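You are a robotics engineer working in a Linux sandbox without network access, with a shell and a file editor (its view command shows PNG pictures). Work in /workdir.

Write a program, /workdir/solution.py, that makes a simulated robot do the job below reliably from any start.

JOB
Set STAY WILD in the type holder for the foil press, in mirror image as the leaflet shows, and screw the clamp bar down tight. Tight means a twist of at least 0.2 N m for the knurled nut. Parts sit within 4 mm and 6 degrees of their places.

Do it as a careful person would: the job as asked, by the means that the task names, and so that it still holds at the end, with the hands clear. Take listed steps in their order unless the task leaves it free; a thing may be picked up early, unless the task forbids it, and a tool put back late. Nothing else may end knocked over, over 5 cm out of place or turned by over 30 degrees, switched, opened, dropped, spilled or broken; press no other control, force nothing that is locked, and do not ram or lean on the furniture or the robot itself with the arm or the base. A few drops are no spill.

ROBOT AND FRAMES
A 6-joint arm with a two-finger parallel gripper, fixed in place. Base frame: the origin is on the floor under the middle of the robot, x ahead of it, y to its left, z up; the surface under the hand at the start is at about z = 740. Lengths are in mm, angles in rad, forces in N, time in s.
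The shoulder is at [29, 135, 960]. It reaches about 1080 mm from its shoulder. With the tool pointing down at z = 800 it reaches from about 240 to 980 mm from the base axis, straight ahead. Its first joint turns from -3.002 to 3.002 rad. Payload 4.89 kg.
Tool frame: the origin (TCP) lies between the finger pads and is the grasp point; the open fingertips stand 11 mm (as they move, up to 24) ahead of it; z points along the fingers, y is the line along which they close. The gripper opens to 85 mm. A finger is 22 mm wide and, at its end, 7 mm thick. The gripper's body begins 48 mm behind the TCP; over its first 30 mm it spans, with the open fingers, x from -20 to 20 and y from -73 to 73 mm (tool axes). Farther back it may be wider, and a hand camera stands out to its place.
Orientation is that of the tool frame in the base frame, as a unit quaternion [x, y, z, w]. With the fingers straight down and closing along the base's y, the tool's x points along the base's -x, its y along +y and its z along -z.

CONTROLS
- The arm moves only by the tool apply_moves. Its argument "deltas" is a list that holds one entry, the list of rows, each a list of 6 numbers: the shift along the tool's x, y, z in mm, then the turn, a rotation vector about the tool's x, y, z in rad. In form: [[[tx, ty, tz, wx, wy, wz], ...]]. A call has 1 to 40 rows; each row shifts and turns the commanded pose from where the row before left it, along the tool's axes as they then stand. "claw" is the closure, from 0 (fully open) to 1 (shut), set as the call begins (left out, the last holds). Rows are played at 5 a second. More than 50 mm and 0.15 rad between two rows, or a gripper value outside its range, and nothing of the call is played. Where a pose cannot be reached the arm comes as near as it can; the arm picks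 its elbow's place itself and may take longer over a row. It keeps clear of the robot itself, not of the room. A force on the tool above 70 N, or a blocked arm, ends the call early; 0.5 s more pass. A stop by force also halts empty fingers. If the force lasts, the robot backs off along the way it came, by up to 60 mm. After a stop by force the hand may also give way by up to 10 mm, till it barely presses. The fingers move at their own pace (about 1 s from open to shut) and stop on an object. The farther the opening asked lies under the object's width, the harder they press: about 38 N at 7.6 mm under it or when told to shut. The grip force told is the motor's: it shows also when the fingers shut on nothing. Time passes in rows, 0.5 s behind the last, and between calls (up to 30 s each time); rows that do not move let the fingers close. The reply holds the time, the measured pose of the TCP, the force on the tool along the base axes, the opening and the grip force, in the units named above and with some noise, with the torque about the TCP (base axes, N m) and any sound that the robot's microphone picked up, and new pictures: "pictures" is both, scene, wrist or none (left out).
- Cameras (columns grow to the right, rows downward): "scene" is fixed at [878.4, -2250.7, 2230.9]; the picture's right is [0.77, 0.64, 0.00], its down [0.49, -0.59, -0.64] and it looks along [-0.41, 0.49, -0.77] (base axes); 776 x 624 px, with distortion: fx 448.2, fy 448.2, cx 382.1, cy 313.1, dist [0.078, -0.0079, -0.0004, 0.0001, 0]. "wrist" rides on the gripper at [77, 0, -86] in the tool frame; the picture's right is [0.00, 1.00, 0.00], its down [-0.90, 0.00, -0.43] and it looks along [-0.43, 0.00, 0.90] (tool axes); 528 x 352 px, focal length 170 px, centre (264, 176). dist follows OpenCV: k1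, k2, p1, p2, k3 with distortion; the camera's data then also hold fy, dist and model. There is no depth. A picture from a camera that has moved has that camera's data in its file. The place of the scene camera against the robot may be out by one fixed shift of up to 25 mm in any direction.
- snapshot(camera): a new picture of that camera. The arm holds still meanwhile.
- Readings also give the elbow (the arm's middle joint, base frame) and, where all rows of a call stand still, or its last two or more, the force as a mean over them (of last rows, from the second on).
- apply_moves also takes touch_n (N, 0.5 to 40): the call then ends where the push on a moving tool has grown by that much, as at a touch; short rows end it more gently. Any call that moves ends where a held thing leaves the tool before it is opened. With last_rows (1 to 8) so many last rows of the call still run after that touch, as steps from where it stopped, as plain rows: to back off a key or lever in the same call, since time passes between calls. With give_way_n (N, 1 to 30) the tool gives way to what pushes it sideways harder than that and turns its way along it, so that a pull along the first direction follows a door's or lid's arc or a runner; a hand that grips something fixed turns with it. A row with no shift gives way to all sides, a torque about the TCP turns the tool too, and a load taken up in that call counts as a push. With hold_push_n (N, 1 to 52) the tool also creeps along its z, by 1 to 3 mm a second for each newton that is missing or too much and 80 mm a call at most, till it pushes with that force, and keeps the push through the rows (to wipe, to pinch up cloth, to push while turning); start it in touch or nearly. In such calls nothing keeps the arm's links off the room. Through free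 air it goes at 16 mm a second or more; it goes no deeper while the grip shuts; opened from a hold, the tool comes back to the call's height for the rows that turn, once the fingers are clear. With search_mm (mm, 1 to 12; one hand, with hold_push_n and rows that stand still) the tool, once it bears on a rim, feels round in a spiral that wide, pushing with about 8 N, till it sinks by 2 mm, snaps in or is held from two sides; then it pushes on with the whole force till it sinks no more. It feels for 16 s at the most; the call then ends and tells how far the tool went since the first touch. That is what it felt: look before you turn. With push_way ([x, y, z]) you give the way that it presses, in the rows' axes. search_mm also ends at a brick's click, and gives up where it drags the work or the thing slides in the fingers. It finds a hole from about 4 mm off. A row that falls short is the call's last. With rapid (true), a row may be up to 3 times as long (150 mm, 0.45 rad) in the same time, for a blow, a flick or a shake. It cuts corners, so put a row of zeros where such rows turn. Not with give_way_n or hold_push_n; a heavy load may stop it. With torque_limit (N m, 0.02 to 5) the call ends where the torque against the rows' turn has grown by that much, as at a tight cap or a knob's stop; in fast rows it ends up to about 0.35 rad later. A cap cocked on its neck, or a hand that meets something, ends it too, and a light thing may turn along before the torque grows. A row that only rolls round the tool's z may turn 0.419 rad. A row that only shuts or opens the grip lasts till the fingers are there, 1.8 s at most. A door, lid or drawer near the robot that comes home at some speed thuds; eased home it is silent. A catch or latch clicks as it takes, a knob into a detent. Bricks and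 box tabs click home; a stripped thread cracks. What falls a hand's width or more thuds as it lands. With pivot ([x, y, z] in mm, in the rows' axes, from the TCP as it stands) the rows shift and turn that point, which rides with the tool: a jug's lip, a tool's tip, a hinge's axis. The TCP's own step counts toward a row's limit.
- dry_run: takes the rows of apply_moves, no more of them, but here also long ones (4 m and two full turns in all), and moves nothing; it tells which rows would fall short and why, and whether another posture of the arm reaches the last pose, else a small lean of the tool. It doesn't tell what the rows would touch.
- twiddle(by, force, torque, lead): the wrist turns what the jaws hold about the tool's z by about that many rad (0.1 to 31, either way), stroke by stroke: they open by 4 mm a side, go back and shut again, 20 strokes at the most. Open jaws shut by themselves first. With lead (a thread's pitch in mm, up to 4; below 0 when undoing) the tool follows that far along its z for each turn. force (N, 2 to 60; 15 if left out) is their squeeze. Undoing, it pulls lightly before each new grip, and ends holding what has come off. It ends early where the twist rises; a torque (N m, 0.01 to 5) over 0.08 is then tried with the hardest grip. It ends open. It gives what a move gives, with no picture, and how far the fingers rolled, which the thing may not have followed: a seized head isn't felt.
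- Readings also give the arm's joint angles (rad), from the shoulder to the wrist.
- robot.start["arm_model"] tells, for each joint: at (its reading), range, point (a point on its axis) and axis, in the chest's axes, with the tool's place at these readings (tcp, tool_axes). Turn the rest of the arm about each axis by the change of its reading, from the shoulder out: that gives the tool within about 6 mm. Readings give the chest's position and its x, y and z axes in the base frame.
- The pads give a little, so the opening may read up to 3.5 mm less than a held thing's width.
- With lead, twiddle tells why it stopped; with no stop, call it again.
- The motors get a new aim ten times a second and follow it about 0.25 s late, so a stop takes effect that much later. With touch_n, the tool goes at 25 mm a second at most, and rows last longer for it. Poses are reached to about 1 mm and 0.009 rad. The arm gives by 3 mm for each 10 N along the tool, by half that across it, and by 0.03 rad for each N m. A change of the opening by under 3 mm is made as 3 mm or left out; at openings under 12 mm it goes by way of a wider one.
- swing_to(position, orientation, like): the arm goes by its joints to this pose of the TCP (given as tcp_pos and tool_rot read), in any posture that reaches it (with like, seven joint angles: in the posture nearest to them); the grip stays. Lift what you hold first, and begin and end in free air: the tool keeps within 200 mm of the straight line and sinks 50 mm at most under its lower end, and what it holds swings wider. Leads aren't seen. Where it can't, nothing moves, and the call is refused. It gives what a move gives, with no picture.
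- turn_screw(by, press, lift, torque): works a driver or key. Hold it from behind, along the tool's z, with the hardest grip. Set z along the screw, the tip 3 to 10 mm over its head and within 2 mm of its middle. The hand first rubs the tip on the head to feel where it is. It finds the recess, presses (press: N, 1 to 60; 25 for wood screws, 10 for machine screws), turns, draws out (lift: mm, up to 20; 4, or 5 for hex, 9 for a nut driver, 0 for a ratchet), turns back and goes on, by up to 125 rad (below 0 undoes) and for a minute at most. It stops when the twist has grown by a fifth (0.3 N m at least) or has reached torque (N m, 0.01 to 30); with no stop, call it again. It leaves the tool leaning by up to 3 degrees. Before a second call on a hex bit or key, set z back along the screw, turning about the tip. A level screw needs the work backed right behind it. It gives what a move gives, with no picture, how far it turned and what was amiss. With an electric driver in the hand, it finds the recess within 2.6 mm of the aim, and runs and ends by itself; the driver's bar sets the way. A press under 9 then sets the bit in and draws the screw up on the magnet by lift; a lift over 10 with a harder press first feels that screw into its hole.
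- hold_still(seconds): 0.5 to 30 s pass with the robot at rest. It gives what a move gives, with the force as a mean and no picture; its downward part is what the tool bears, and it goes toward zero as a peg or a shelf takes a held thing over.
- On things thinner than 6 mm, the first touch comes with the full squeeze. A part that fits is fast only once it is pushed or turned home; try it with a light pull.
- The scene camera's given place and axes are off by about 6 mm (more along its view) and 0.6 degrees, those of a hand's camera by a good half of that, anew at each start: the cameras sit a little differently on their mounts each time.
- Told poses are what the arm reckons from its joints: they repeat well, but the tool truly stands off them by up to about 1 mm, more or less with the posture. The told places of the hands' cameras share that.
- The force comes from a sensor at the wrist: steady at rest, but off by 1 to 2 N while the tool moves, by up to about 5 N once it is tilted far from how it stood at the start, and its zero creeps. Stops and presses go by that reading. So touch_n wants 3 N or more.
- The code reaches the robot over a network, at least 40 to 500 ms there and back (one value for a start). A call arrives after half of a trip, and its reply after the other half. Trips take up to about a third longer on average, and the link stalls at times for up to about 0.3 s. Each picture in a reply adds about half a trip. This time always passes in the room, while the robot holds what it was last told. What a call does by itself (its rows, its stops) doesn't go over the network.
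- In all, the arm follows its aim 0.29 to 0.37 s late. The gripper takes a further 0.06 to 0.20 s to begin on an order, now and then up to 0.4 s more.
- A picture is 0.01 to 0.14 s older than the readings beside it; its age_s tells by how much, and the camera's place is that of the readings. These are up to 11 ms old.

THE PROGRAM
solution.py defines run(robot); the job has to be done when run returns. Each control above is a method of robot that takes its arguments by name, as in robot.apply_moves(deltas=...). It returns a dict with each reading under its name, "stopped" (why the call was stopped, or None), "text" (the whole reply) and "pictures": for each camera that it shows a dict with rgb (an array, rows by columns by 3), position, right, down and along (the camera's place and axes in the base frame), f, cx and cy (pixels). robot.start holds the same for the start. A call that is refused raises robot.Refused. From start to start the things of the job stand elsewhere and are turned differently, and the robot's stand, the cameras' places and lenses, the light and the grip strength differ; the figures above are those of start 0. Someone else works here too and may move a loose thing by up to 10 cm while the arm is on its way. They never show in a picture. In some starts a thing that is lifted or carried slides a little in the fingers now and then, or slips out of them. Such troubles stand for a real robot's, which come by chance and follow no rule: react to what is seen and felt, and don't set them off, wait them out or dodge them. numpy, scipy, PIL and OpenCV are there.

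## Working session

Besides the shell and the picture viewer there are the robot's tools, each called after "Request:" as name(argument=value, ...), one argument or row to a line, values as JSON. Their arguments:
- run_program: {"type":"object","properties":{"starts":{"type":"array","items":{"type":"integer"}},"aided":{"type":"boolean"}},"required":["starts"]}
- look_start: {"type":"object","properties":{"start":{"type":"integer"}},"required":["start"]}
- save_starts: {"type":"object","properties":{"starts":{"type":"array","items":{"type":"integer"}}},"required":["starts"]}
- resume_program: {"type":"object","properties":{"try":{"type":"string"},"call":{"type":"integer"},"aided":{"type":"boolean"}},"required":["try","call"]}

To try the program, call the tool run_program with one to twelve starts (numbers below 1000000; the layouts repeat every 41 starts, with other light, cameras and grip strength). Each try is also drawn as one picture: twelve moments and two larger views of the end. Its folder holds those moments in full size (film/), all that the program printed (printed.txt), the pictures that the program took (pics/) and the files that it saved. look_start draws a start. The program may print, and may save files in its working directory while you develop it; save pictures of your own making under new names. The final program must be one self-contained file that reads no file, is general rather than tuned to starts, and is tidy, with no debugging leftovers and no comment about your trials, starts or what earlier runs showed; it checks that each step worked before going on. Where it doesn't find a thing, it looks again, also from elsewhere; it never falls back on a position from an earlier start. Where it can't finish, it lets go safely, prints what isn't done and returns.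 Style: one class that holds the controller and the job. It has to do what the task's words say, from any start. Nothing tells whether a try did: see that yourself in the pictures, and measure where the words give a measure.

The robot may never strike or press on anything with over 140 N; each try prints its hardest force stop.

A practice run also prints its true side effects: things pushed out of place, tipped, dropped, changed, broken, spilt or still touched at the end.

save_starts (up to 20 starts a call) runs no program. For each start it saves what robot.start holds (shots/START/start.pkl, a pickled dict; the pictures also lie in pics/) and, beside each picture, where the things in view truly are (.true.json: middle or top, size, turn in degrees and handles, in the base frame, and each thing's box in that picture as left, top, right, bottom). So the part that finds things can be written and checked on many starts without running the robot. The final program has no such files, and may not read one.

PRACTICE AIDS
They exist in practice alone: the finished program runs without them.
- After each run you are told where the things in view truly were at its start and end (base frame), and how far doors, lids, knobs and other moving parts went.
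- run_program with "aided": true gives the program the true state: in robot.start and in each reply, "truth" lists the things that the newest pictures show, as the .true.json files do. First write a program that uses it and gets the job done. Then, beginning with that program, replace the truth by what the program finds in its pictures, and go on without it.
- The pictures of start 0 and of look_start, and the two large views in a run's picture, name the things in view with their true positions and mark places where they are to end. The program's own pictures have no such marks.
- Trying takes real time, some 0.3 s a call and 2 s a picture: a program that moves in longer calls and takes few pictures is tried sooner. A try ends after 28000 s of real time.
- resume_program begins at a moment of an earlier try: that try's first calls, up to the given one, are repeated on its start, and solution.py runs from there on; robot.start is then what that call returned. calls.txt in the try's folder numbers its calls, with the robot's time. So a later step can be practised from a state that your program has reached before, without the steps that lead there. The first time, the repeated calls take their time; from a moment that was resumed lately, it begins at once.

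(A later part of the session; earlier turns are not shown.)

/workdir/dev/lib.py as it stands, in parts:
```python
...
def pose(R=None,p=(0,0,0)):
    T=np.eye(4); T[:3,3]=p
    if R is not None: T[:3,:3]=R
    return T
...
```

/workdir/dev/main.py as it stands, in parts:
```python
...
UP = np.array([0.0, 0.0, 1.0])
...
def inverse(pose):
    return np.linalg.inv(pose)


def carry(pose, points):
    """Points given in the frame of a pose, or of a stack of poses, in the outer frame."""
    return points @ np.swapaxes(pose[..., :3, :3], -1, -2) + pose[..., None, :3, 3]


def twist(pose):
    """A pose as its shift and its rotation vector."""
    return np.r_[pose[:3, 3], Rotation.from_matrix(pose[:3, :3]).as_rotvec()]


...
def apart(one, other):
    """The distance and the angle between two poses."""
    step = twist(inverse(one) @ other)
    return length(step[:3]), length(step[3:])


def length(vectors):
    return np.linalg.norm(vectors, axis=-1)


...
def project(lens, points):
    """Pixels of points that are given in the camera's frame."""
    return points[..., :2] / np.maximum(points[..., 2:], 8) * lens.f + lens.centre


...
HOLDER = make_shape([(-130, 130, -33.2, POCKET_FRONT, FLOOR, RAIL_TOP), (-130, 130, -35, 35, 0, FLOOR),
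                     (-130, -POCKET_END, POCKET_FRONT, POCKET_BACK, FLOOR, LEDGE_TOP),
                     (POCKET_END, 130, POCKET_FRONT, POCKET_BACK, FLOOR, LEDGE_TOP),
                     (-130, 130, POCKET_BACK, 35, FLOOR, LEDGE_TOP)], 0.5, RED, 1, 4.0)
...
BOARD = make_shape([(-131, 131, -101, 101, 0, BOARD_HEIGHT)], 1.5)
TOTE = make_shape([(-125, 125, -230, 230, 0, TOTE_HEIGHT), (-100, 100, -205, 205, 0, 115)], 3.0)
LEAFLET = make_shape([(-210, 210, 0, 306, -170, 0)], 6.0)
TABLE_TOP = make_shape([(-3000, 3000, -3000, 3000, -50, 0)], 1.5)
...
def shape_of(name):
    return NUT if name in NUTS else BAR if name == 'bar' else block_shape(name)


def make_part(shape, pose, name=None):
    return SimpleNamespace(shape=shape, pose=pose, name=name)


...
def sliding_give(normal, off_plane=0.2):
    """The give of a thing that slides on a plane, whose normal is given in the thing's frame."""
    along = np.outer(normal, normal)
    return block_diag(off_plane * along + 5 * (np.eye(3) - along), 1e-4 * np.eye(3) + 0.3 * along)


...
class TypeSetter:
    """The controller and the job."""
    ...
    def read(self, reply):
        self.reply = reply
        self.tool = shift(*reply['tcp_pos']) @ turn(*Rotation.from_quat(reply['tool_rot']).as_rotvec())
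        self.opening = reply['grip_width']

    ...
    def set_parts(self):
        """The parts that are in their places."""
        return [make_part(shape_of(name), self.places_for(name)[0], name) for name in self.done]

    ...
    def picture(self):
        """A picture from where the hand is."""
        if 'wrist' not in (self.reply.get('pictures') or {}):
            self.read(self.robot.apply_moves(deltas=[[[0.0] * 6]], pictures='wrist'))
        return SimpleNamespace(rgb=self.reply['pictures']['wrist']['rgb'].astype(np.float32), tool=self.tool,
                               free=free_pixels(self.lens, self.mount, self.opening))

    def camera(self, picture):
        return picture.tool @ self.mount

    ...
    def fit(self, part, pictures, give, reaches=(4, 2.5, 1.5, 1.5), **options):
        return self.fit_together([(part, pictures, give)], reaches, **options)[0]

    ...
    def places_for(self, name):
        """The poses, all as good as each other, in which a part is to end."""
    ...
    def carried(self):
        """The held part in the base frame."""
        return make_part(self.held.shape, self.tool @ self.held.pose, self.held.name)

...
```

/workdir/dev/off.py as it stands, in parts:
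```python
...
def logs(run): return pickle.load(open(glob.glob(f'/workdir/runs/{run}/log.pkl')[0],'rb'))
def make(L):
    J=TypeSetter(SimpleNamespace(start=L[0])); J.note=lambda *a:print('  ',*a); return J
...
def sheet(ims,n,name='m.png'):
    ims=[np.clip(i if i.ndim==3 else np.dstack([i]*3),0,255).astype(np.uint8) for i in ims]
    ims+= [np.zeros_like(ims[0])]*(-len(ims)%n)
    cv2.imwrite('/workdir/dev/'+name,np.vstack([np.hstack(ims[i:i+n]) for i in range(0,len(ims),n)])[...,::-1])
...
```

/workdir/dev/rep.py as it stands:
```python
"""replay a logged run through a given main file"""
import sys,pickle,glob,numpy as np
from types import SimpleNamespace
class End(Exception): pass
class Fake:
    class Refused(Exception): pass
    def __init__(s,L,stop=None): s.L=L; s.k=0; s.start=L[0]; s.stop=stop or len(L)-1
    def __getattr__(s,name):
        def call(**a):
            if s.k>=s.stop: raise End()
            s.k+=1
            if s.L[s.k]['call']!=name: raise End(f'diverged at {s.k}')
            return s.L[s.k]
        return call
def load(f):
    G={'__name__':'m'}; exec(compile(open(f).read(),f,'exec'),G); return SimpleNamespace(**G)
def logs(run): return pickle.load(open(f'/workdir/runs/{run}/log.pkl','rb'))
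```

```bash
cd /workdir/runs; for s in 0 3 4 6 9 10 15 16 18 20 23 27; do echo "== $s"; grep -E "(bar|stud|search)" 014_start$s/out.txt | grep -v stock | cut -c1-170 | head -14; done
```

```text
== 0
  48  164.7 bar [703.62 361.27 755.83] 0.73 0.06
 165  492.9 confirm bar 0.83 0.45 112 [ 0.25  0.06 -0.06 -0.    0.    0.  ]
 166  496.2 confirm bar 0.89 0.69 79 [ 0.72  0.15 -0.08  0.   -0.   -0.  ]
 169  504.8 hold bar [0.82 0.82 0.81] 54 slid [ 0.06  0.06  0.91 -0.    0.01  0.  ]
 171  508.9 stud [-0.32  0.07 -0.32] True
 172  512.7 search [ 0.69  0.62 -8.6 ] stopped in row 5: it sank and bears again, or is held from two sides; the commanded pose is now the measured one
 174  517.2 placed bar 0.59 0.29 125 [-0.31  0.44  0.24 -0.   -0.   -0.01]
 181  536.4 stud [ 0.29  0.56 -7.93] True
 217  743.9 stud [-0.53 -0.07 -0.31] True
 218  751.3 search [-1.19 -0.23 -7.11] stopped in row 5: it sank and bears again, or is held from two sides; the commanded pose is now the measured one
== 3
  44  161.3 bar [766.87 442.79 755.31] 0.85 0.06
 227  711.5 confirm bar 0.81 0.32 122 [ 0.33  0.31 -0.02  0.   -0.    0.  ]
 228  714.8 confirm bar 0.94 0.6 73 [ 0.41 -0.12 -0.03 -0.    0.   -0.  ]
 230  718.9 MISHAP bar the part slipped out of the fingers [765.8 441.7 820.2]
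 250  779.8 bar [767.85 443.75 755.57] 0.81 0.07
 251  784.8 confirm bar 0.83 0.4 120 [ 0.81 -0.17 -0.06 -0.   -0.    0.  ]
 252  788.1 confirm bar 0.94 0.69 76 [ 0.14  0.1  -0.02  0.    0.   -0.  ]
 255  796.4 hold bar [0.88 0.87 0.86] 54 slid [-0.13 -0.07 -0.59  0.    0.01  0.  ]
 257  801.4 stud [-0.16 -0.24 -6.89] False
 259  805.8 placed bar 0.71 0.5 126 [-0.61 -0.4   0.33 -0.   -0.   -0.  ]
 266  826.3 stud [-0.93  0.04 -6.12] True
 290 1027.3 stud [ 0.69  0.38 -7.68] True
== 4
  47  165.9 bar [744.85 391.45 755.14] 0.75 0.02
 223  619.2 confirm bar 0.84 0.43 123 [ 0.43 -0.07 -0.07  0.   -0.    0.  ]
 224  622.4 MISHAP bar the fingers met something on their way to the part [744.5 391.7 782.3]
 246  687.9 bar [744.94 390.62 755.16] 0.81 0.06
 247  696.3 confirm bar 0.87 0.43 110 [ 0.64 -0.1  -0.03  0.   -0.   -0.  ]
 248  699.4 confirm bar 0.92 0.73 84 [ 0.44 -0.06 -0.05  0.   -0.   -0.  ]
 249  700.6 confirm bar 0.92 0.74 82 [ 0.01  0.39 -0.07 -0.    0.    0.  ]
 252  710.5 hold bar [0.81 0.83 0.83] 66 slid [-0.05  0.36 -4.13 -0.   -0.05 -0.  ]
 254  715.2 stud [ 0.36 -0.04 -8.23] False
 256  719.1 placed bar 0.79 0.32 126 [-0.02  0.34  0.27  0.    0.   -0.  ]
 272  757.4 stud [ 0.    0.22 -7.95] True
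 550 1753.2 stud [ 0.01 -0.15 -8.38] False
 551 1814.4 MISHAP second nut the nut came off the stud [502.6 426.5 806.5]
== 6
  45  154.0 bar [852.04 427.88 756.39] 0.73 0.12
 212  614.9 confirm bar 0.8 0.47 110 [ 0.13  0.35 -0.03  0.   -0.    0.  ]
 213  617.8 confirm bar 0.78 0.69 78 [ 0.77 -0.12 -0.12 -0.    0.   -0.  ]
 216  626.0 hold bar [0.83 0.82 0.71] 54 slid [ 0.08  0.08  1.   -0.    0.03 -0.  ]
 218  630.7 stud [ 0.39  0.59 -6.62] False
 220  634.6 placed bar 0.74 0.28 125 [-0.4   1.18  0.24 -0.   -0.   -0.  ]
 227  652.5 stud [ 0.54  0.83 -8.02] True
 256  852.3 stud [ 0.25 -0.27 -0.53] True
 257  856.0 search [-1.36  0.11 -7.82] stopped in row 5: it sank and bears again, or is held from two sides; the commanded pose is now the measured one
== 9
  49  170.5 bar [923.24 337.84 756.17] 0.72 0.13
 191  578.6 confirm bar 0.92 0.52 160 [ 0.45  0.09 -0.05  0.    0.    0.  ]
 192  581.7 confirm bar 0.94 0.69 119 [ 0.58  0.11 -0.02  0.    0.    0.  ]
 195  590.7 hold bar [0.91 0.9  0.9 ] 55 slid [-0.15  0.03  0.98 -0.    0.01  0.  ]
 197  595.7 stud [ 0.22 -0.25 -9.01] False
 199  599.6 placed bar 0.74 0.46 125 [-0.37  0.01  0.41 -0.   -0.    0.  ]
 207  618.1 stud [-0.47 -0.17  0.25] True
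 208  623.8 search [-0.72 -0.36 -6.14] stopped in row 5: it sank and bears again, or is held from two sides; the commanded pose is now the measured one
 231  817.2 stud [0.11 0.13 0.88] True
 232  821.8 search [ 0.71  2.81 -5.81] stopped in row 5: it sank and bears again, or is held from two sides; the commanded pose is now the measured one
== 10
  46  180.4 bar [784.86 416.82 755.47] 0.74 0.0
 150  498.0 confirm bar 0.78 0.21 136 [ 0.13  0.03 -0.09  0.   -0.    0.  ]
 151  501.4 confirm bar 0.93 0.67 81 [ 0.57  0.05 -0.04 -0.    0.   -0.  ]
 152  503.1 confirm bar 0.93 0.7 83 [-0.16 -0.31 -0.03  0.    0.    0.  ]
 155  511.4 hold bar [0.8  0.78 0.77] 64 slid [-0.15  0.21  0.02 -0.    0.01 -0.  ]
 157  516.9 stud [ 0.43 -0.42 -7.1 ] False
 159  521.5 placed bar 0.68 0.41 123 [-0.45  0.7   0.32  0.   -0.   -0.  ]
 166  541.7 stud [ 1.19  0.13 -8.04] True
 200  766.3 stud [ 0.19 -0.22  0.67] True
 201  771.2 search [-0.16  1.18 -7.92] stopped in row 5: it sank and bears again, or is held from two sides; the commanded pose is now the measured one
== 15
  45  160.5 bar [844.12 431.03 755.06] 0.77 0.01
 197  613.3 confirm bar 0.77 0.24 129 [ 0.23  0.18 -0.08  0.   -0.   -0.  ]
 198  616.8 confirm bar 0.9 0.66 78 [ 0.83  0.19 -0.07  0.   -0.   -0.  ]
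 201  625.0 hold bar [0.82 0.83 0.82] 61 slid [-0.12 -0.22 -0.65  0.    0.02 -0.  ]
 203  629.8 stud [ 0.37  0.18 -4.39] True
 205  634.3 placed bar 0.67 0.61 128 [-0.12 -0.29  0.13  0.   -0.    0.  ]
 220  673.3 stud [ 0.24  0.25 -0.63] True
 221  677.0 search [-1.54  0.75 -8.13] stopped in row 5: it sank and bears again, or is held from two sides; the commanded pose is now the measured one
== 16
  45  158.1 bar [727.43 345.23 757.11] 0.74 0.1
 173  506.9 confirm bar 0.74 0.26 122 [ 0.18 -0.21 -0.1  -0.   -0.    0.  ]
 174  510.3 confirm bar 0.88 0.48 73 [ 0.13  0.28 -0.05  0.    0.   -0.  ]
 177  519.8 hold bar [0.83 0.82 0.82] 55 slid [ 0.    0.1  -1.89 -0.   -0.01  0.  ]
 179  524.6 stud [ 0.14  0.22 -6.4 ] False
 181  528.5 placed bar 0.65 0.4 124 [-0.25  0.35  0.28  0.   -0.    0.  ]
 189  549.8 stud [ 0.98  0.67 -6.22] True
 215  747.1 stud [-0.13  0.41 -6.61] True
== 18
  47  185.2 bar [884.33 387.77 755.62] 0.83 0.05
 315 1070.4 confirm bar 0.84 0.33 136 [ 0.42  0.05 -0.   -0.   -0.   -0.  ]
 316 1074.2 confirm bar 0.95 0.72 85 [ 0.41 -0.14  0.01  0.    0.    0.  ]
 318 1078.8 MISHAP bar the part slipped out of the fingers [884.9 387.9 820.5]
 338 1146.2 bar [883.88 387.   755.76] 0.78 0.02
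 339 1151.0 confirm bar 0.84 0.32 136 [ 0.09  0.18 -0.   -0.   -0.   -0.  ]
 340 1154.7 confirm bar 0.95 0.77 87 [ 0.54 -0.18 -0.02  0.    0.    0.  ]
 343 1162.9 hold bar [0.87 0.88 0.87] 58 slid [-0.08 -0.14  0.78  0.    0.01 -0.  ]
 345 1168.5 stud [ 0.2   0.09 -7.27] False
 347 1173.4 placed bar 0.83 0.48 123 [-1.11 -0.07  0.12  0.   -0.    0.  ]
 354 1193.3 stud [-0.28 -0.14 -0.65] True
 355 1203.5 search [-0.56 -0.08 -6.75] stopped in row 5: it sank and bears again, or is held from two sides; the commanded pose is now the measured one
 382 1419.3 stud [ 0.52  0.05 -7.48] True
== 20
  41  147.5 bar [745.46 391.59 756.23] 0.8 0.03
 158  506.7 confirm bar 0.77 0.22 128 [-0.15  0.01 -0.05 -0.   -0.   -0.  ]
 159  509.7 confirm bar 0.85 0.53 86 [ 0.32  0.05 -0.06  0.    0.    0.  ]
 162  517.4 hold bar [0.8  0.78 0.78] 58 slid [-0.06 -0.    2.09  0.    0.02  0.  ]
 164  522.3 stud [-0.11 -0.09 -6.3 ] False
 166  526.3 placed bar 0.66 0.56 126 [-0.12 -0.1   0.06  0.    0.    0.  ]
 174  547.4 stud [-0.09 -0.28  0.16] True
 175  553.3 search [-0.42  1.15 -8.34] stopped in row 5: it sank and bears again, or is held from two sides; the commanded pose is now the measured one
 222  778.5 stud [0.03 0.45 0.52] True
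 223  785.9 search [-0.04  2.21 -8.18] stopped in row 5: it sank and bears again, or is held from two sides; the commanded pose is now the measured one
== 23
  47  182.7 bar [817.5  398.49 756.35] 0.77 0.01
 175  605.3 confirm bar 0.82 0.3 136 [ 0.53  0.33 -0.04  0.   -0.    0.  ]
 176  609.1 confirm bar 0.94 0.72 83 [ 0.6  -0.26 -0.05 -0.    0.   -0.  ]
 179  620.5 hold bar [0.89 0.89 0.89] 61 slid [-0.05 -0.13 -0.58  0.    0.   -0.  ]
 181  625.5 stud [ 0.07  0.39 -0.64] True
 182  628.6 search [  0.63   0.81 -10.13] stopped in row 5: it sank and bears again, or is held from two sides; the commanded pose is now the measured one
 184  633.7 placed bar 0.56 0.08 124 [ 0.3   1.53  0.17 -0.   -0.   -0.01]
 191  659.5 stud [-0.11  0.02 -5.45] True
 221  837.4 stud [ 0.12 -0.53  8.11] True
 222  855.2 search [0.83 2.39 8.01] None
 225  861.3 stud [0.23 1.83 8.11] True
 226  879.1 search [-0.93  5.3   8.01] None
 229  885.1 stud [ 0.27 -1.02  7.41] True
 230  902.9 search [2.   2.05 7.71] None
== 27
  45  179.9 bar [784.21 428.89 754.91] 0.76 0.15
 190  651.9 confirm bar 0.75 0.23 134 [-0.72 -0.13 -0.08 -0.   -0.    0.  ]
 191  655.2 confirm bar 0.89 0.67 92 [ 1.08 -0.21 -0.08  0.    0.   -0.  ]
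 192  656.8 confirm bar 0.88 0.65 91 [-0.22  0.15 -0.04  0.    0.   -0.  ]
 195  665.9 hold bar [0.81 0.8  0.8 ] 70 slid [-0.06 -0.26  0.39  0.    0.01 -0.  ]
 197  671.6 stud [ 0.39 -0.27 -6.93] False
 199  676.1 placed bar 0.62 0.21 126 [-0.42  0.63  0.22 -0.   -0.   -0.  ]
 206  695.8 stud [-0.29 -0.33 -6.3 ] True
 229  896.3 stud [ 0.02  0.04 -7.99] True
```

```bash
cd /workdir/dev; cat > t22.py <<'E'
from off import *
import re
for s in (0,3,4,6,9,10,15,16,18,20,23,27):
    L=logs(f'014_start{s}'); lines=open(f'/workdir/runs/014_start{s}/out.txt').read().split('\n')
    i=[n for n,l in enumerate(lines) if 'hold bar' in l][-1]
    k=int([l for l in lines[i:] if ' stud ' in l][0].split()[0])
    kh=int(lines[i].split()[0])
    T=[t for t in L[kh]['truth'] if t['name']=='type holder'][0]
    B=[t for t in L[kh]['truth'] if 'bar' in t['name']][0]
    if s==0: print(T,B)
    J=make(L); out=[]
    for kk in (kh,k-1,k,k+1):
        J.read(L[kk]); y=np.degrees(np.arctan2(J.tool[1,0],J.tool[0,0]))
        out.append((y-T['turn_deg']+90)%180-90 if 'turn_deg' in T else y)
    print(s,np.array(out),[l[12:70] for l in lines[i:] if ' stud ' in l][0], L[k]['wrist_force'],L[k]['wrist_torque'], L[k-1]['wrist_torque'])
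E
python t22.py
```

```text
{'name': 'type holder', 'centre': [421.0, 521.0, 761.0], 'size': [260.0, 70.0, 43.0], 'yaw': 76.0, 'tilt': 0, 'foot_top_z': [740.0, 783.0]} {'name': 'clamp bar', 'centre': [402.0, 526.0, 812.0], 'size': [252.0, 25.0, 8.0], 'yaw': 76.0, 'tilt': 4, 'foot_top_z': [807.0, 818.0]}
0 [-104.29 -104.29 -104.29 -104.55] stud [-0.32  0.07 -0.32] True [-0.2, -0.6, -0.5] [0.18, -0.03, 0.04] [0.14, -0.01, 0.01]
3 [-149.26 -149.4  -149.73 -149.73] stud [-0.16 -0.24 -6.89] False [-0.2, -0.1, -0.9] [0.0, -0.01, 0.01] [-0.02, -0.02, 0.01]
4 [-57.13 -57.12 -57.13 -57.13] stud [ 0.36 -0.04 -8.23] False [0.1, 0.3, -1.3] [-0.04, -0.02, -0.01] [-0.05, -0.03, 0.01]
6 [-110.68 -110.78 -110.78 -110.52] stud [ 0.39  0.59 -6.62] False [0.1, -0.4, -0.7] [0.0, 0.03, -0.01] [-0.05, -0.07, -0.01]
9 [-96.73 -96.8  -96.58 -96.5 ] stud [ 0.22 -0.25 -9.01] False [0.3, 0.1, -1.6] [-0.03, 0.08, 0.04] [-0.03, 0.0, 0.03]
10 [-151.04 -151.04 -151.04 -151.04] stud [ 0.43 -0.42 -7.1 ] False [0.4, -0.7, -0.8] [0.08, 0.05, 0.01] [0.03, 0.04, 0.01]
15 [-134.61 -134.1  -134.2  -134.35] stud [ 0.37  0.18 -4.39] True [-1.9, -2.2, -1.6] [0.3, -0.26, -0.01] [0.26, -0.12, -0.01]
16 [-81.72 -81.72 -81.4  -81.4 ] stud [ 0.14  0.22 -6.4 ] False [0.1, -0.5, -1.5] [0.07, 0.02, 0.03] [0.01, 0.01, 0.01]
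18 [-177.37 -177.37 -177.25 -177.25] stud [ 0.2   0.09 -7.27] False [-0.1, 0.4, -0.9] [0.01, -0.07, 0.04] [0.01, -0.04, 0.02]
20 [-152.46 -152.46 -152.46 -152.82] stud [-0.11 -0.09 -6.3 ] False [0.2, -0.3, 2.0] [0.05, 0.11, 0.0] [-0.04, 0.07, 0.01]
23 [-47.13 -47.13 -47.18 -47.17] stud [ 0.07  0.39 -0.64] True [-0.1, -0.6, -1.3] [0.07, 0.01, 0.02] [-0.03, -0.1, 0.03]
27 [-115.89 -115.42 -115.42 -115.42] stud [ 0.39 -0.27 -6.93] False [1.3, 0.5, -0.9] [-0.16, 0.01, -0.01] [-0.12, -0.03, 0.0]
```

```bash
cd /workdir/dev; cat > t22.py <<'E'
from off import *
for s in (0,3,4,6,9,10,15,16,18,20,23,27):
    L=logs(f'014_start{s}'); lines=open(f'/workdir/runs/014_start{s}/out.txt').read().split('\n')
    i=[n for n,l in enumerate(lines) if 'hold bar' in l][-1]
    kh=int(lines[i].split()[0])
    def B(k): 
        b=[t for t in L[k].get('truth') or [] if t['name']=='clamp bar']
        return (b[0]['tilt'],b[0]['foot_top_z']) if b else None
    J=make(L); J.read(L[kh-3]); a=np.degrees(np.arccos(-J.tool[2,2])); ty=np.degrees(np.arcsin(J.tool[2,1])); d=length((J.tool[:3,3]-J.shoulder)[:2])
    J.read(L[kh]); b=np.degrees(np.arccos(-J.tool[2,2]))
    print(s,'rest',B(kh-3) or B(kh-4),'held',B(kh),'tool tilt at pick %.1f (y %.1f) dist %d, at hover %.1f'%(a,ty,d,b), L[kh]['grip_width'])
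E
python t22.py; ls /workdir/shots | head -50; python - <<'E'
import json,glob
for s in range(30):
    for f in glob.glob(f'/workdir/shots/{s}/pics/*scene.true.json'):
        T=json.load(open(f)); T=T if isinstance(T,list) else T.get('things',T)
        print(s,[(t['name'],t.get('tilt'),t.get('foot_top_z')) for t in T if 'bar' in t['name'] or 'rest' in t['name'] or 'nut' in t['name']])
E
```

```text
0 rest (0, [756.0, 764.0]) held (4, [807.0, 818.0]) tool tilt at pick 3.2 (y -3.2) dist 738, at hover 0.3 25.2
3 rest (0, [756.0, 764.0]) held (1, [803.0, 812.0]) tool tilt at pick 3.8 (y 3.8) dist 833, at hover 0.5 24.8
4 rest (0, [756.0, 764.0]) held (4, [794.0, 817.0]) tool tilt at pick 3.6 (y -3.6) dist 785, at hover 0.3 24.9
6 rest (0, [756.0, 764.0]) held (7, [806.0, 817.0]) tool tilt at pick 6.9 (y 6.9) dist 897, at hover 0.2 25.3
9 rest (0, [756.0, 764.0]) held (0, [804.0, 813.0]) tool tilt at pick 4.0 (y 0.2) dist 926, at hover 3.7 24.8
10 rest (0, [756.0, 764.0]) held (1, [807.0, 817.0]) tool tilt at pick 0.6 (y -0.5) dist 836, at hover 0.6 24.7
15 rest (0, [756.0, 764.0]) held (1, [805.0, 815.0]) tool tilt at pick 0.8 (y -0.8) dist 895, at hover 0.3 24.8
16 rest (0, [756.0, 764.0]) held (6, [804.0, 817.0]) tool tilt at pick 5.6 (y 5.6) dist 750, at hover 0.2 25.3
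18 rest (0, [756.0, 764.0]) held (1, [806.0, 814.0]) tool tilt at pick 1.4 (y -1.4) dist 910, at hover 0.3 25.0
20 rest (0, [756.0, 764.0]) held (2, [806.0, 816.0]) tool tilt at pick 1.5 (y -1.5) dist 790, at hover 0.1 25.3
23 rest (0, [756.0, 764.0]) held (1, [807.0, 817.0]) tool tilt at pick 0.6 (y 0.6) dist 855, at hover 0.6 24.8
27 rest (0, [756.0, 764.0]) held (9, [805.0, 818.0]) tool tilt at pick 9.0 (y 8.9) dist 838, at hover 0.3 25.6
0
1
10
11
12
13
14
15
16
17
18
19
2
20
21
22
23
24
25
26
27
28
29
3
4
5
6
7
8
9
0 [('clamp bar', 0, [756.0, 764.0]), ('knurled nut', 0, [748.0, 769.0]), ('knurled nut', 0, [748.0, 769.0]), ('clamp bar board', 0, [740.0, 756.0])]
1 [('clamp bar', 0, [756.0, 764.0])]
2 [('clamp bar', 0, [756.0, 764.0]), ('knurled nut', 0, [748.0, 769.0]), ('knurled nut', 0, [748.0, 769.0])]
3 [('clamp bar', 0, [756.0, 764.0]), ('knurled nut', 0, [748.0, 769.0]), ('knurled nut', 0, [748.0, 769.0]), ('clamp bar board', 0, [740.0, 756.0])]
4 [('clamp bar', 0, [756.0, 764.0]), ('knurled nut', 0, [748.0, 769.0]), ('knurled nut', 0, [748.0, 769.0]), ('clamp bar board', 0, [740.0, 756.0])]
5 [('clamp bar', 0, [756.0, 764.0]), ('knurled nut', 0, [748.0, 769.0])]
6 [('clamp bar', 0, [756.0, 764.0]), ('knurled nut', 0, [748.0, 769.0]), ('knurled nut', 0, [748.0, 769.0]), ('clamp bar board', 0, [740.0, 756.0])]
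7 [('clamp bar', 0, [756.0, 764.0]), ('knurled nut', 0, [748.0, 769.0]), ('knurled nut', 0, [748.0, 769.0])]
8 [('clamp bar', 0, [756.0, 764.0]), ('knurled nut', 0, [748.0, 769.0]), ('knurled nut', 0, [748.0, 769.0]), ('clamp bar board', 0, [740.0, 756.0])]
9 [('clamp bar', 0, [756.0, 764.0]), ('knurled nut', 0, [748.0, 769.0]), ('knurled nut', 0, [748.0, 769.0]), ('clamp bar board', 0, [740.0, 756.0])]
10 [('clamp bar', 0, [756.0, 764.0]), ('knurled nut', 0, [748.0, 769.0]), ('knurled nut', 0, [748.0, 769.0])]
11 [('clamp bar', 0, [756.0, 764.0]), ('knurled nut', 0, [748.0, 769.0]), ('knurled nut', 0, [748.0, 769.0]), ('clamp bar board', 0, [740.0, 756.0])]
12 [('clamp bar', 0, [756.0, 764.0]), ('knurled nut', 0, [748.0, 769.0]), ('knurled nut', 0, [748.0, 769.0])]
13 [('clamp bar', 0, [756.0, 764.0]), ('knurled nut', 0, [748.0, 769.0]), ('knurled nut', 0, [748.0, 769.0]), ('clamp bar board', 0, [740.0, 756.0])]
14 [('clamp bar', 0, [756.0, 764.0]), ('knurled nut', 0, [748.0, 769.0]), ('knurled nut', 0, [748.0, 769.0]), ('clamp bar board', 0, [740.0, 756.0])]
15 [('clamp bar', 0, [756.0, 764.0]), ('knurled nut', 0, [748.0, 769.0]), ('knurled nut', 0, [748.0, 769.0])]
16 [('clamp bar', 0, [756.0, 764.0]), ('knurled nut', 0, [748.0, 769.0]), ('knurled nut', 0, [748.0, 769.0])]
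17 [('clamp bar', 0, [756.0, 764.0]), ('knurled nut', 0, [748.0, 769.0]), ('knurled nut', 0, [748.0, 769.0]), ('clamp bar board', 0, [740.0, 756.0])]
18 [('clamp bar', 0, [756.0, 764.0]), ('knurled nut', 0, [748.0, 769.0]), ('knurled nut', 0, [748.0, 769.0])]
19 [('clamp bar', 0, [756.0, 764.0]), ('knurled nut', 0, [748.0, 769.0]), ('knurled nut', 0, [748.0, 769.0]), ('clamp bar board', 0, [740.0, 756.0])]
20 [('clamp bar', 0, [756.0, 764.0]), ('knurled nut', 0, [748.0, 769.0]), ('knurled nut', 0, [748.0, 769.0])]
21 [('clamp bar', 0, [756.0, 764.0]), ('knurled nut', 0, [748.0, 769.0])]
22 [('clamp bar', 0, [756.0, 764.0]), ('knurled nut', 0, [748.0, 769.0])]
23 [('clamp bar', 0, [756.0, 764.0]), ('knurled nut', 0, [748.0, 769.0]), ('knurled nut', 0, [748.0, 769.0])]
24 [('clamp bar', 0, [756.0, 764.0]), ('knurled nut', 0, [748.0, 769.0]), ('knurled nut', 0, [748.0, 769.0])]
25 [('clamp bar', 0, [756.0, 764.0]), ('knurled nut', 0, [748.0, 769.0]), ('knurled nut', 0, [748.0, 769.0]), ('clamp bar board', 0, [740.0, 756.0])]
26 [('clamp bar', 0, [756.0, 764.0]), ('knurled nut', 0, [748.0, 769.0]), ('knurled nut', 0, [748.0, 769.0]), ('clamp bar board', 0, [740.0, 756.0])]
27 [('clamp bar', 0, [756.0, 764.0]), ('knurled nut', 0, [748.0, 769.0]), ('knurled nut', 0, [748.0, 769.0])]
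28 [('clamp bar', 0, [756.0, 764.0]), ('knurled nut', 0, [748.0, 769.0]), ('knurled nut', 0, [748.0, 769.0])]
29 [('clamp bar', 0, [756.0, 764.0]), ('knurled nut', 0, [748.0, 769.0])]
```

```bash
cd /workdir/dev; cat > mkstate.py <<'E'
"""mkstate.py main.py run... : replays and stores the program's state at each call"""
from rep import *
import os,io,contextlib
M=load(sys.argv[1])
for run in sys.argv[2:]:
    L=logs(run); S={}
    class F(Fake):
        def __getattr__(s,name):
            c=Fake.__getattr__(s,name)
            def call(**a):
                if s.J is not None:
                    J=s.J; P=lambda p:(p.name,p.pose.copy()) if p is not None else None
                    S[s.k]=dict(mount=J.mount.copy(),white=J.white.copy(),holder=P(J.holder),furniture=[P(p) for p in J.furniture],parts=[P(p) for p in J.parts if p.name],done=list(J.done),held=P(J.held),width=getattr(J.held,'width',None))
                return c(**a)
            return call
    f=F(L); f.J=None; J=M.TypeSetter(f); f.J=J
    try:
        with contextlib.redirect_stdout(io.StringIO()): J.run()
    except End as e: print(run,'end',e,f.k,len(L))
    pickle.dump(S,open(f'/workdir/runs/{run}/state.pkl','wb')); print(run,f.k,len(L),flush=True)
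E
cat >> off.py <<'E'
def state(run,k,L=None):
    L=L or logs(run); S=pickle.load(open(f'/workdir/runs/{run}/state.pkl','rb')); d=S[max(i for i in S if i<=k)]; J=make(L)
    J.mount,J.white,J.done=d['mount'],d['white'],d['done']; J.holder=make_part(HOLDER,d['holder'][1],'holder')
    J.furniture=[make_part({'table':TABLE_TOP,'board':BOARD,'tote':TOTE,'leaflet':LEAFLET}[n],p,n) for n,p in d['furniture']]
    J.parts=[make_part(shape_of(n),p,n) for n,p in d['parts']]
    if d['held']: J.held=make_part(shape_of(d['held'][0]),d['held'][1],d['held'][0]); J.held.width=d['width']
    J.read(L[k]); return J,L
E
export OMP_NUM_THREADS=1 OPENBLAS_NUM_THREADS=1
(timeout 560 python mkstate.py main014.py 014_start23 014_start0 014_start3 014_start4 014_start6 014_start9 > ms1.txt 2>&1 &) ; timeout 560 python mkstate.py main014.py 014_start10 014_start16 014_start20 014_start27 014_start18 014_start15 > ms2.txt 2>&1; cat ms1.txt ms2.txt
```

```text
014_start23 914 915
014_start0 245 246
014_start3 307 308
014_start4 591 592
014_start6 281 282
014_start9 253 254
014_start10 227 228
014_start16 232 233
014_start20 247 248
014_start27 257 258
014_start18 399 400
014_start15 816 817
```

```bash
cd /workdir/dev; cat > t22.py <<'E'
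from off import *
ims=[]
for s in (0,3,4,6,9,10,15,16,18,20,23,27):
    run=f'014_start{s}'; lines=open(f'/workdir/runs/{run}/out.txt').read().split('\n')
    i=[n for n,l in enumerate(lines) if 'hold bar' in l][-1]
    kh=int(lines[i].split()[0]); k=int([l for l in lines[i:] if ' stud ' in l][0].split()[0])
    J,L=state(run,kh); p=J.picture()
    covers=[J.carried(),*J.set_parts()]
    h=J.fit(J.holder,[p],sliding_give(UP),(5,3,2,1.5),covers=covers)
    b=J.fit(J.carried(),[p],np.diag([.3,1,1,.001,.03,.05]),(3,2,1.5,1.5))
    db=twist(inverse(J.carried().pose)@b.pose); dh=twist(inverse(J.holder.pose)@h.pose)
    J.read(L[k]); pl=min(J.places_for('bar'),key=lambda q:apart(q,J.carried().pose)[1]); rel=twist(inverse(pl)@J.carried().pose)
    # final placed bar from pictures after
    print(s,'at touch',rel[:2],'yaw mrad %.1f'%(rel[5]*1000),'| holder seen',dh[:2],'%.1f'%(dh[5]*1000),'| bar seen',db[:3],(db[3:]*1000).round(1),[l[12:70] for l in lines[i:] if ' stud ' in l][0])
    if s in (23,0,27,9): 
        im=p.rgb.astype(np.uint8).copy()
        for part,col in ((b,(255,255,0)),(h,(0,255,0))):
            for q in project(J.lens,carry(inverse(J.camera(p))@part.pose,part.shape.points)): 
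                if 0<=q[0]<527 and 0<=q[1]<351: im[int(q[1]+.5),int(q[0]+.5)]=col
        ims.append(cv2.resize(im,None,fx=1.8,fy=1.8,interpolation=cv2.INTER_CUBIC))
sheet(ims,2)
E
python t22.py
```

```text
0 at touch [-0.32  0.07] yaw mrad 2.0 | holder seen [0.2  0.83] 2.0 | bar seen [0.06 0.04 0.1 ] [0.  4.9 0.7] stud [-0.32  0.07 -0.32] True
3 at touch [-0.16 -0.24] yaw mrad -2.9 | holder seen [0.24 0.32] 0.2 | bar seen [-0.14 -0.12 -0.21] [ 0.  11.8  0.9] stud [-0.16 -0.24 -6.89] False
4 at touch [ 0.36 -0.04] yaw mrad 0.4 | holder seen [-0.29  0.19] 0.6 | bar seen [-0.04  0.17  0.06] [ 0.   0.6 -1.7] stud [ 0.36 -0.04 -8.23] False
6 at touch [0.39 0.59] yaw mrad -2.8 | holder seen [-0.17  0.76] 1.7 | bar seen [0.07 0.12 0.1 ] [ 0.   2.4 -1.6] stud [ 0.39  0.59 -6.62] False
9 at touch [ 0.22 -0.25] yaw mrad 1.5 | holder seen [0.52 0.22] 0.1 | bar seen [-0.15  0.03  0.25] [0.  3.7 3.9] stud [ 0.22 -0.25 -9.01] False
10 at touch [ 0.43 -0.42] yaw mrad -1.2 | holder seen [-0.18  0.62] 2.5 | bar seen [-0.16  0.32  0.04] [-0.   6.7 -5.2] stud [ 0.43 -0.42 -7.1 ] False
15 at touch [0.37 0.18] yaw mrad 4.3 | holder seen [-0.1   0.99] -2.1 | bar seen [-0.16 -0.28 -0.37] [ 0.  22.1  0.3] stud [ 0.37  0.18 -4.39] True
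16 at touch [0.14 0.22] yaw mrad 2.6 | holder seen [-1.44  0.31] 4.8 | bar seen [-0.04  0.01 -0.08] [-0.   1.4 -0. ] stud [ 0.14  0.22 -6.4 ] False
18 at touch [0.2  0.09] yaw mrad 1.9 | holder seen [0.31 0.36] -1.7 | bar seen [-0.08 -0.13  0.25] [ 0.   5.4 -0.3] stud [ 0.2   0.09 -7.27] False
20 at touch [-0.11 -0.09] yaw mrad 1.3 | holder seen [-0.09  0.59] -1.8 | bar seen [-0.04 -0.05  0.12] [ 0.  -0.5  0.7] stud [-0.11 -0.09 -6.3 ] False
23 at touch [0.07 0.39] yaw mrad -3.4 | holder seen [ 0.06 -0.42] 3.1 | bar seen [-0.06 -0.13 -0.22] [ 0.   4.3 -3.3] stud [ 0.07  0.39 -0.64] True
27 at touch [ 0.39 -0.27] yaw mrad 2.1 | holder seen [-0.3   0.62] 4.1 | bar seen [-0.05 -0.3   0.07] [ 0.   7.3 -2.7] stud [ 0.39 -0.27 -6.93] False
```

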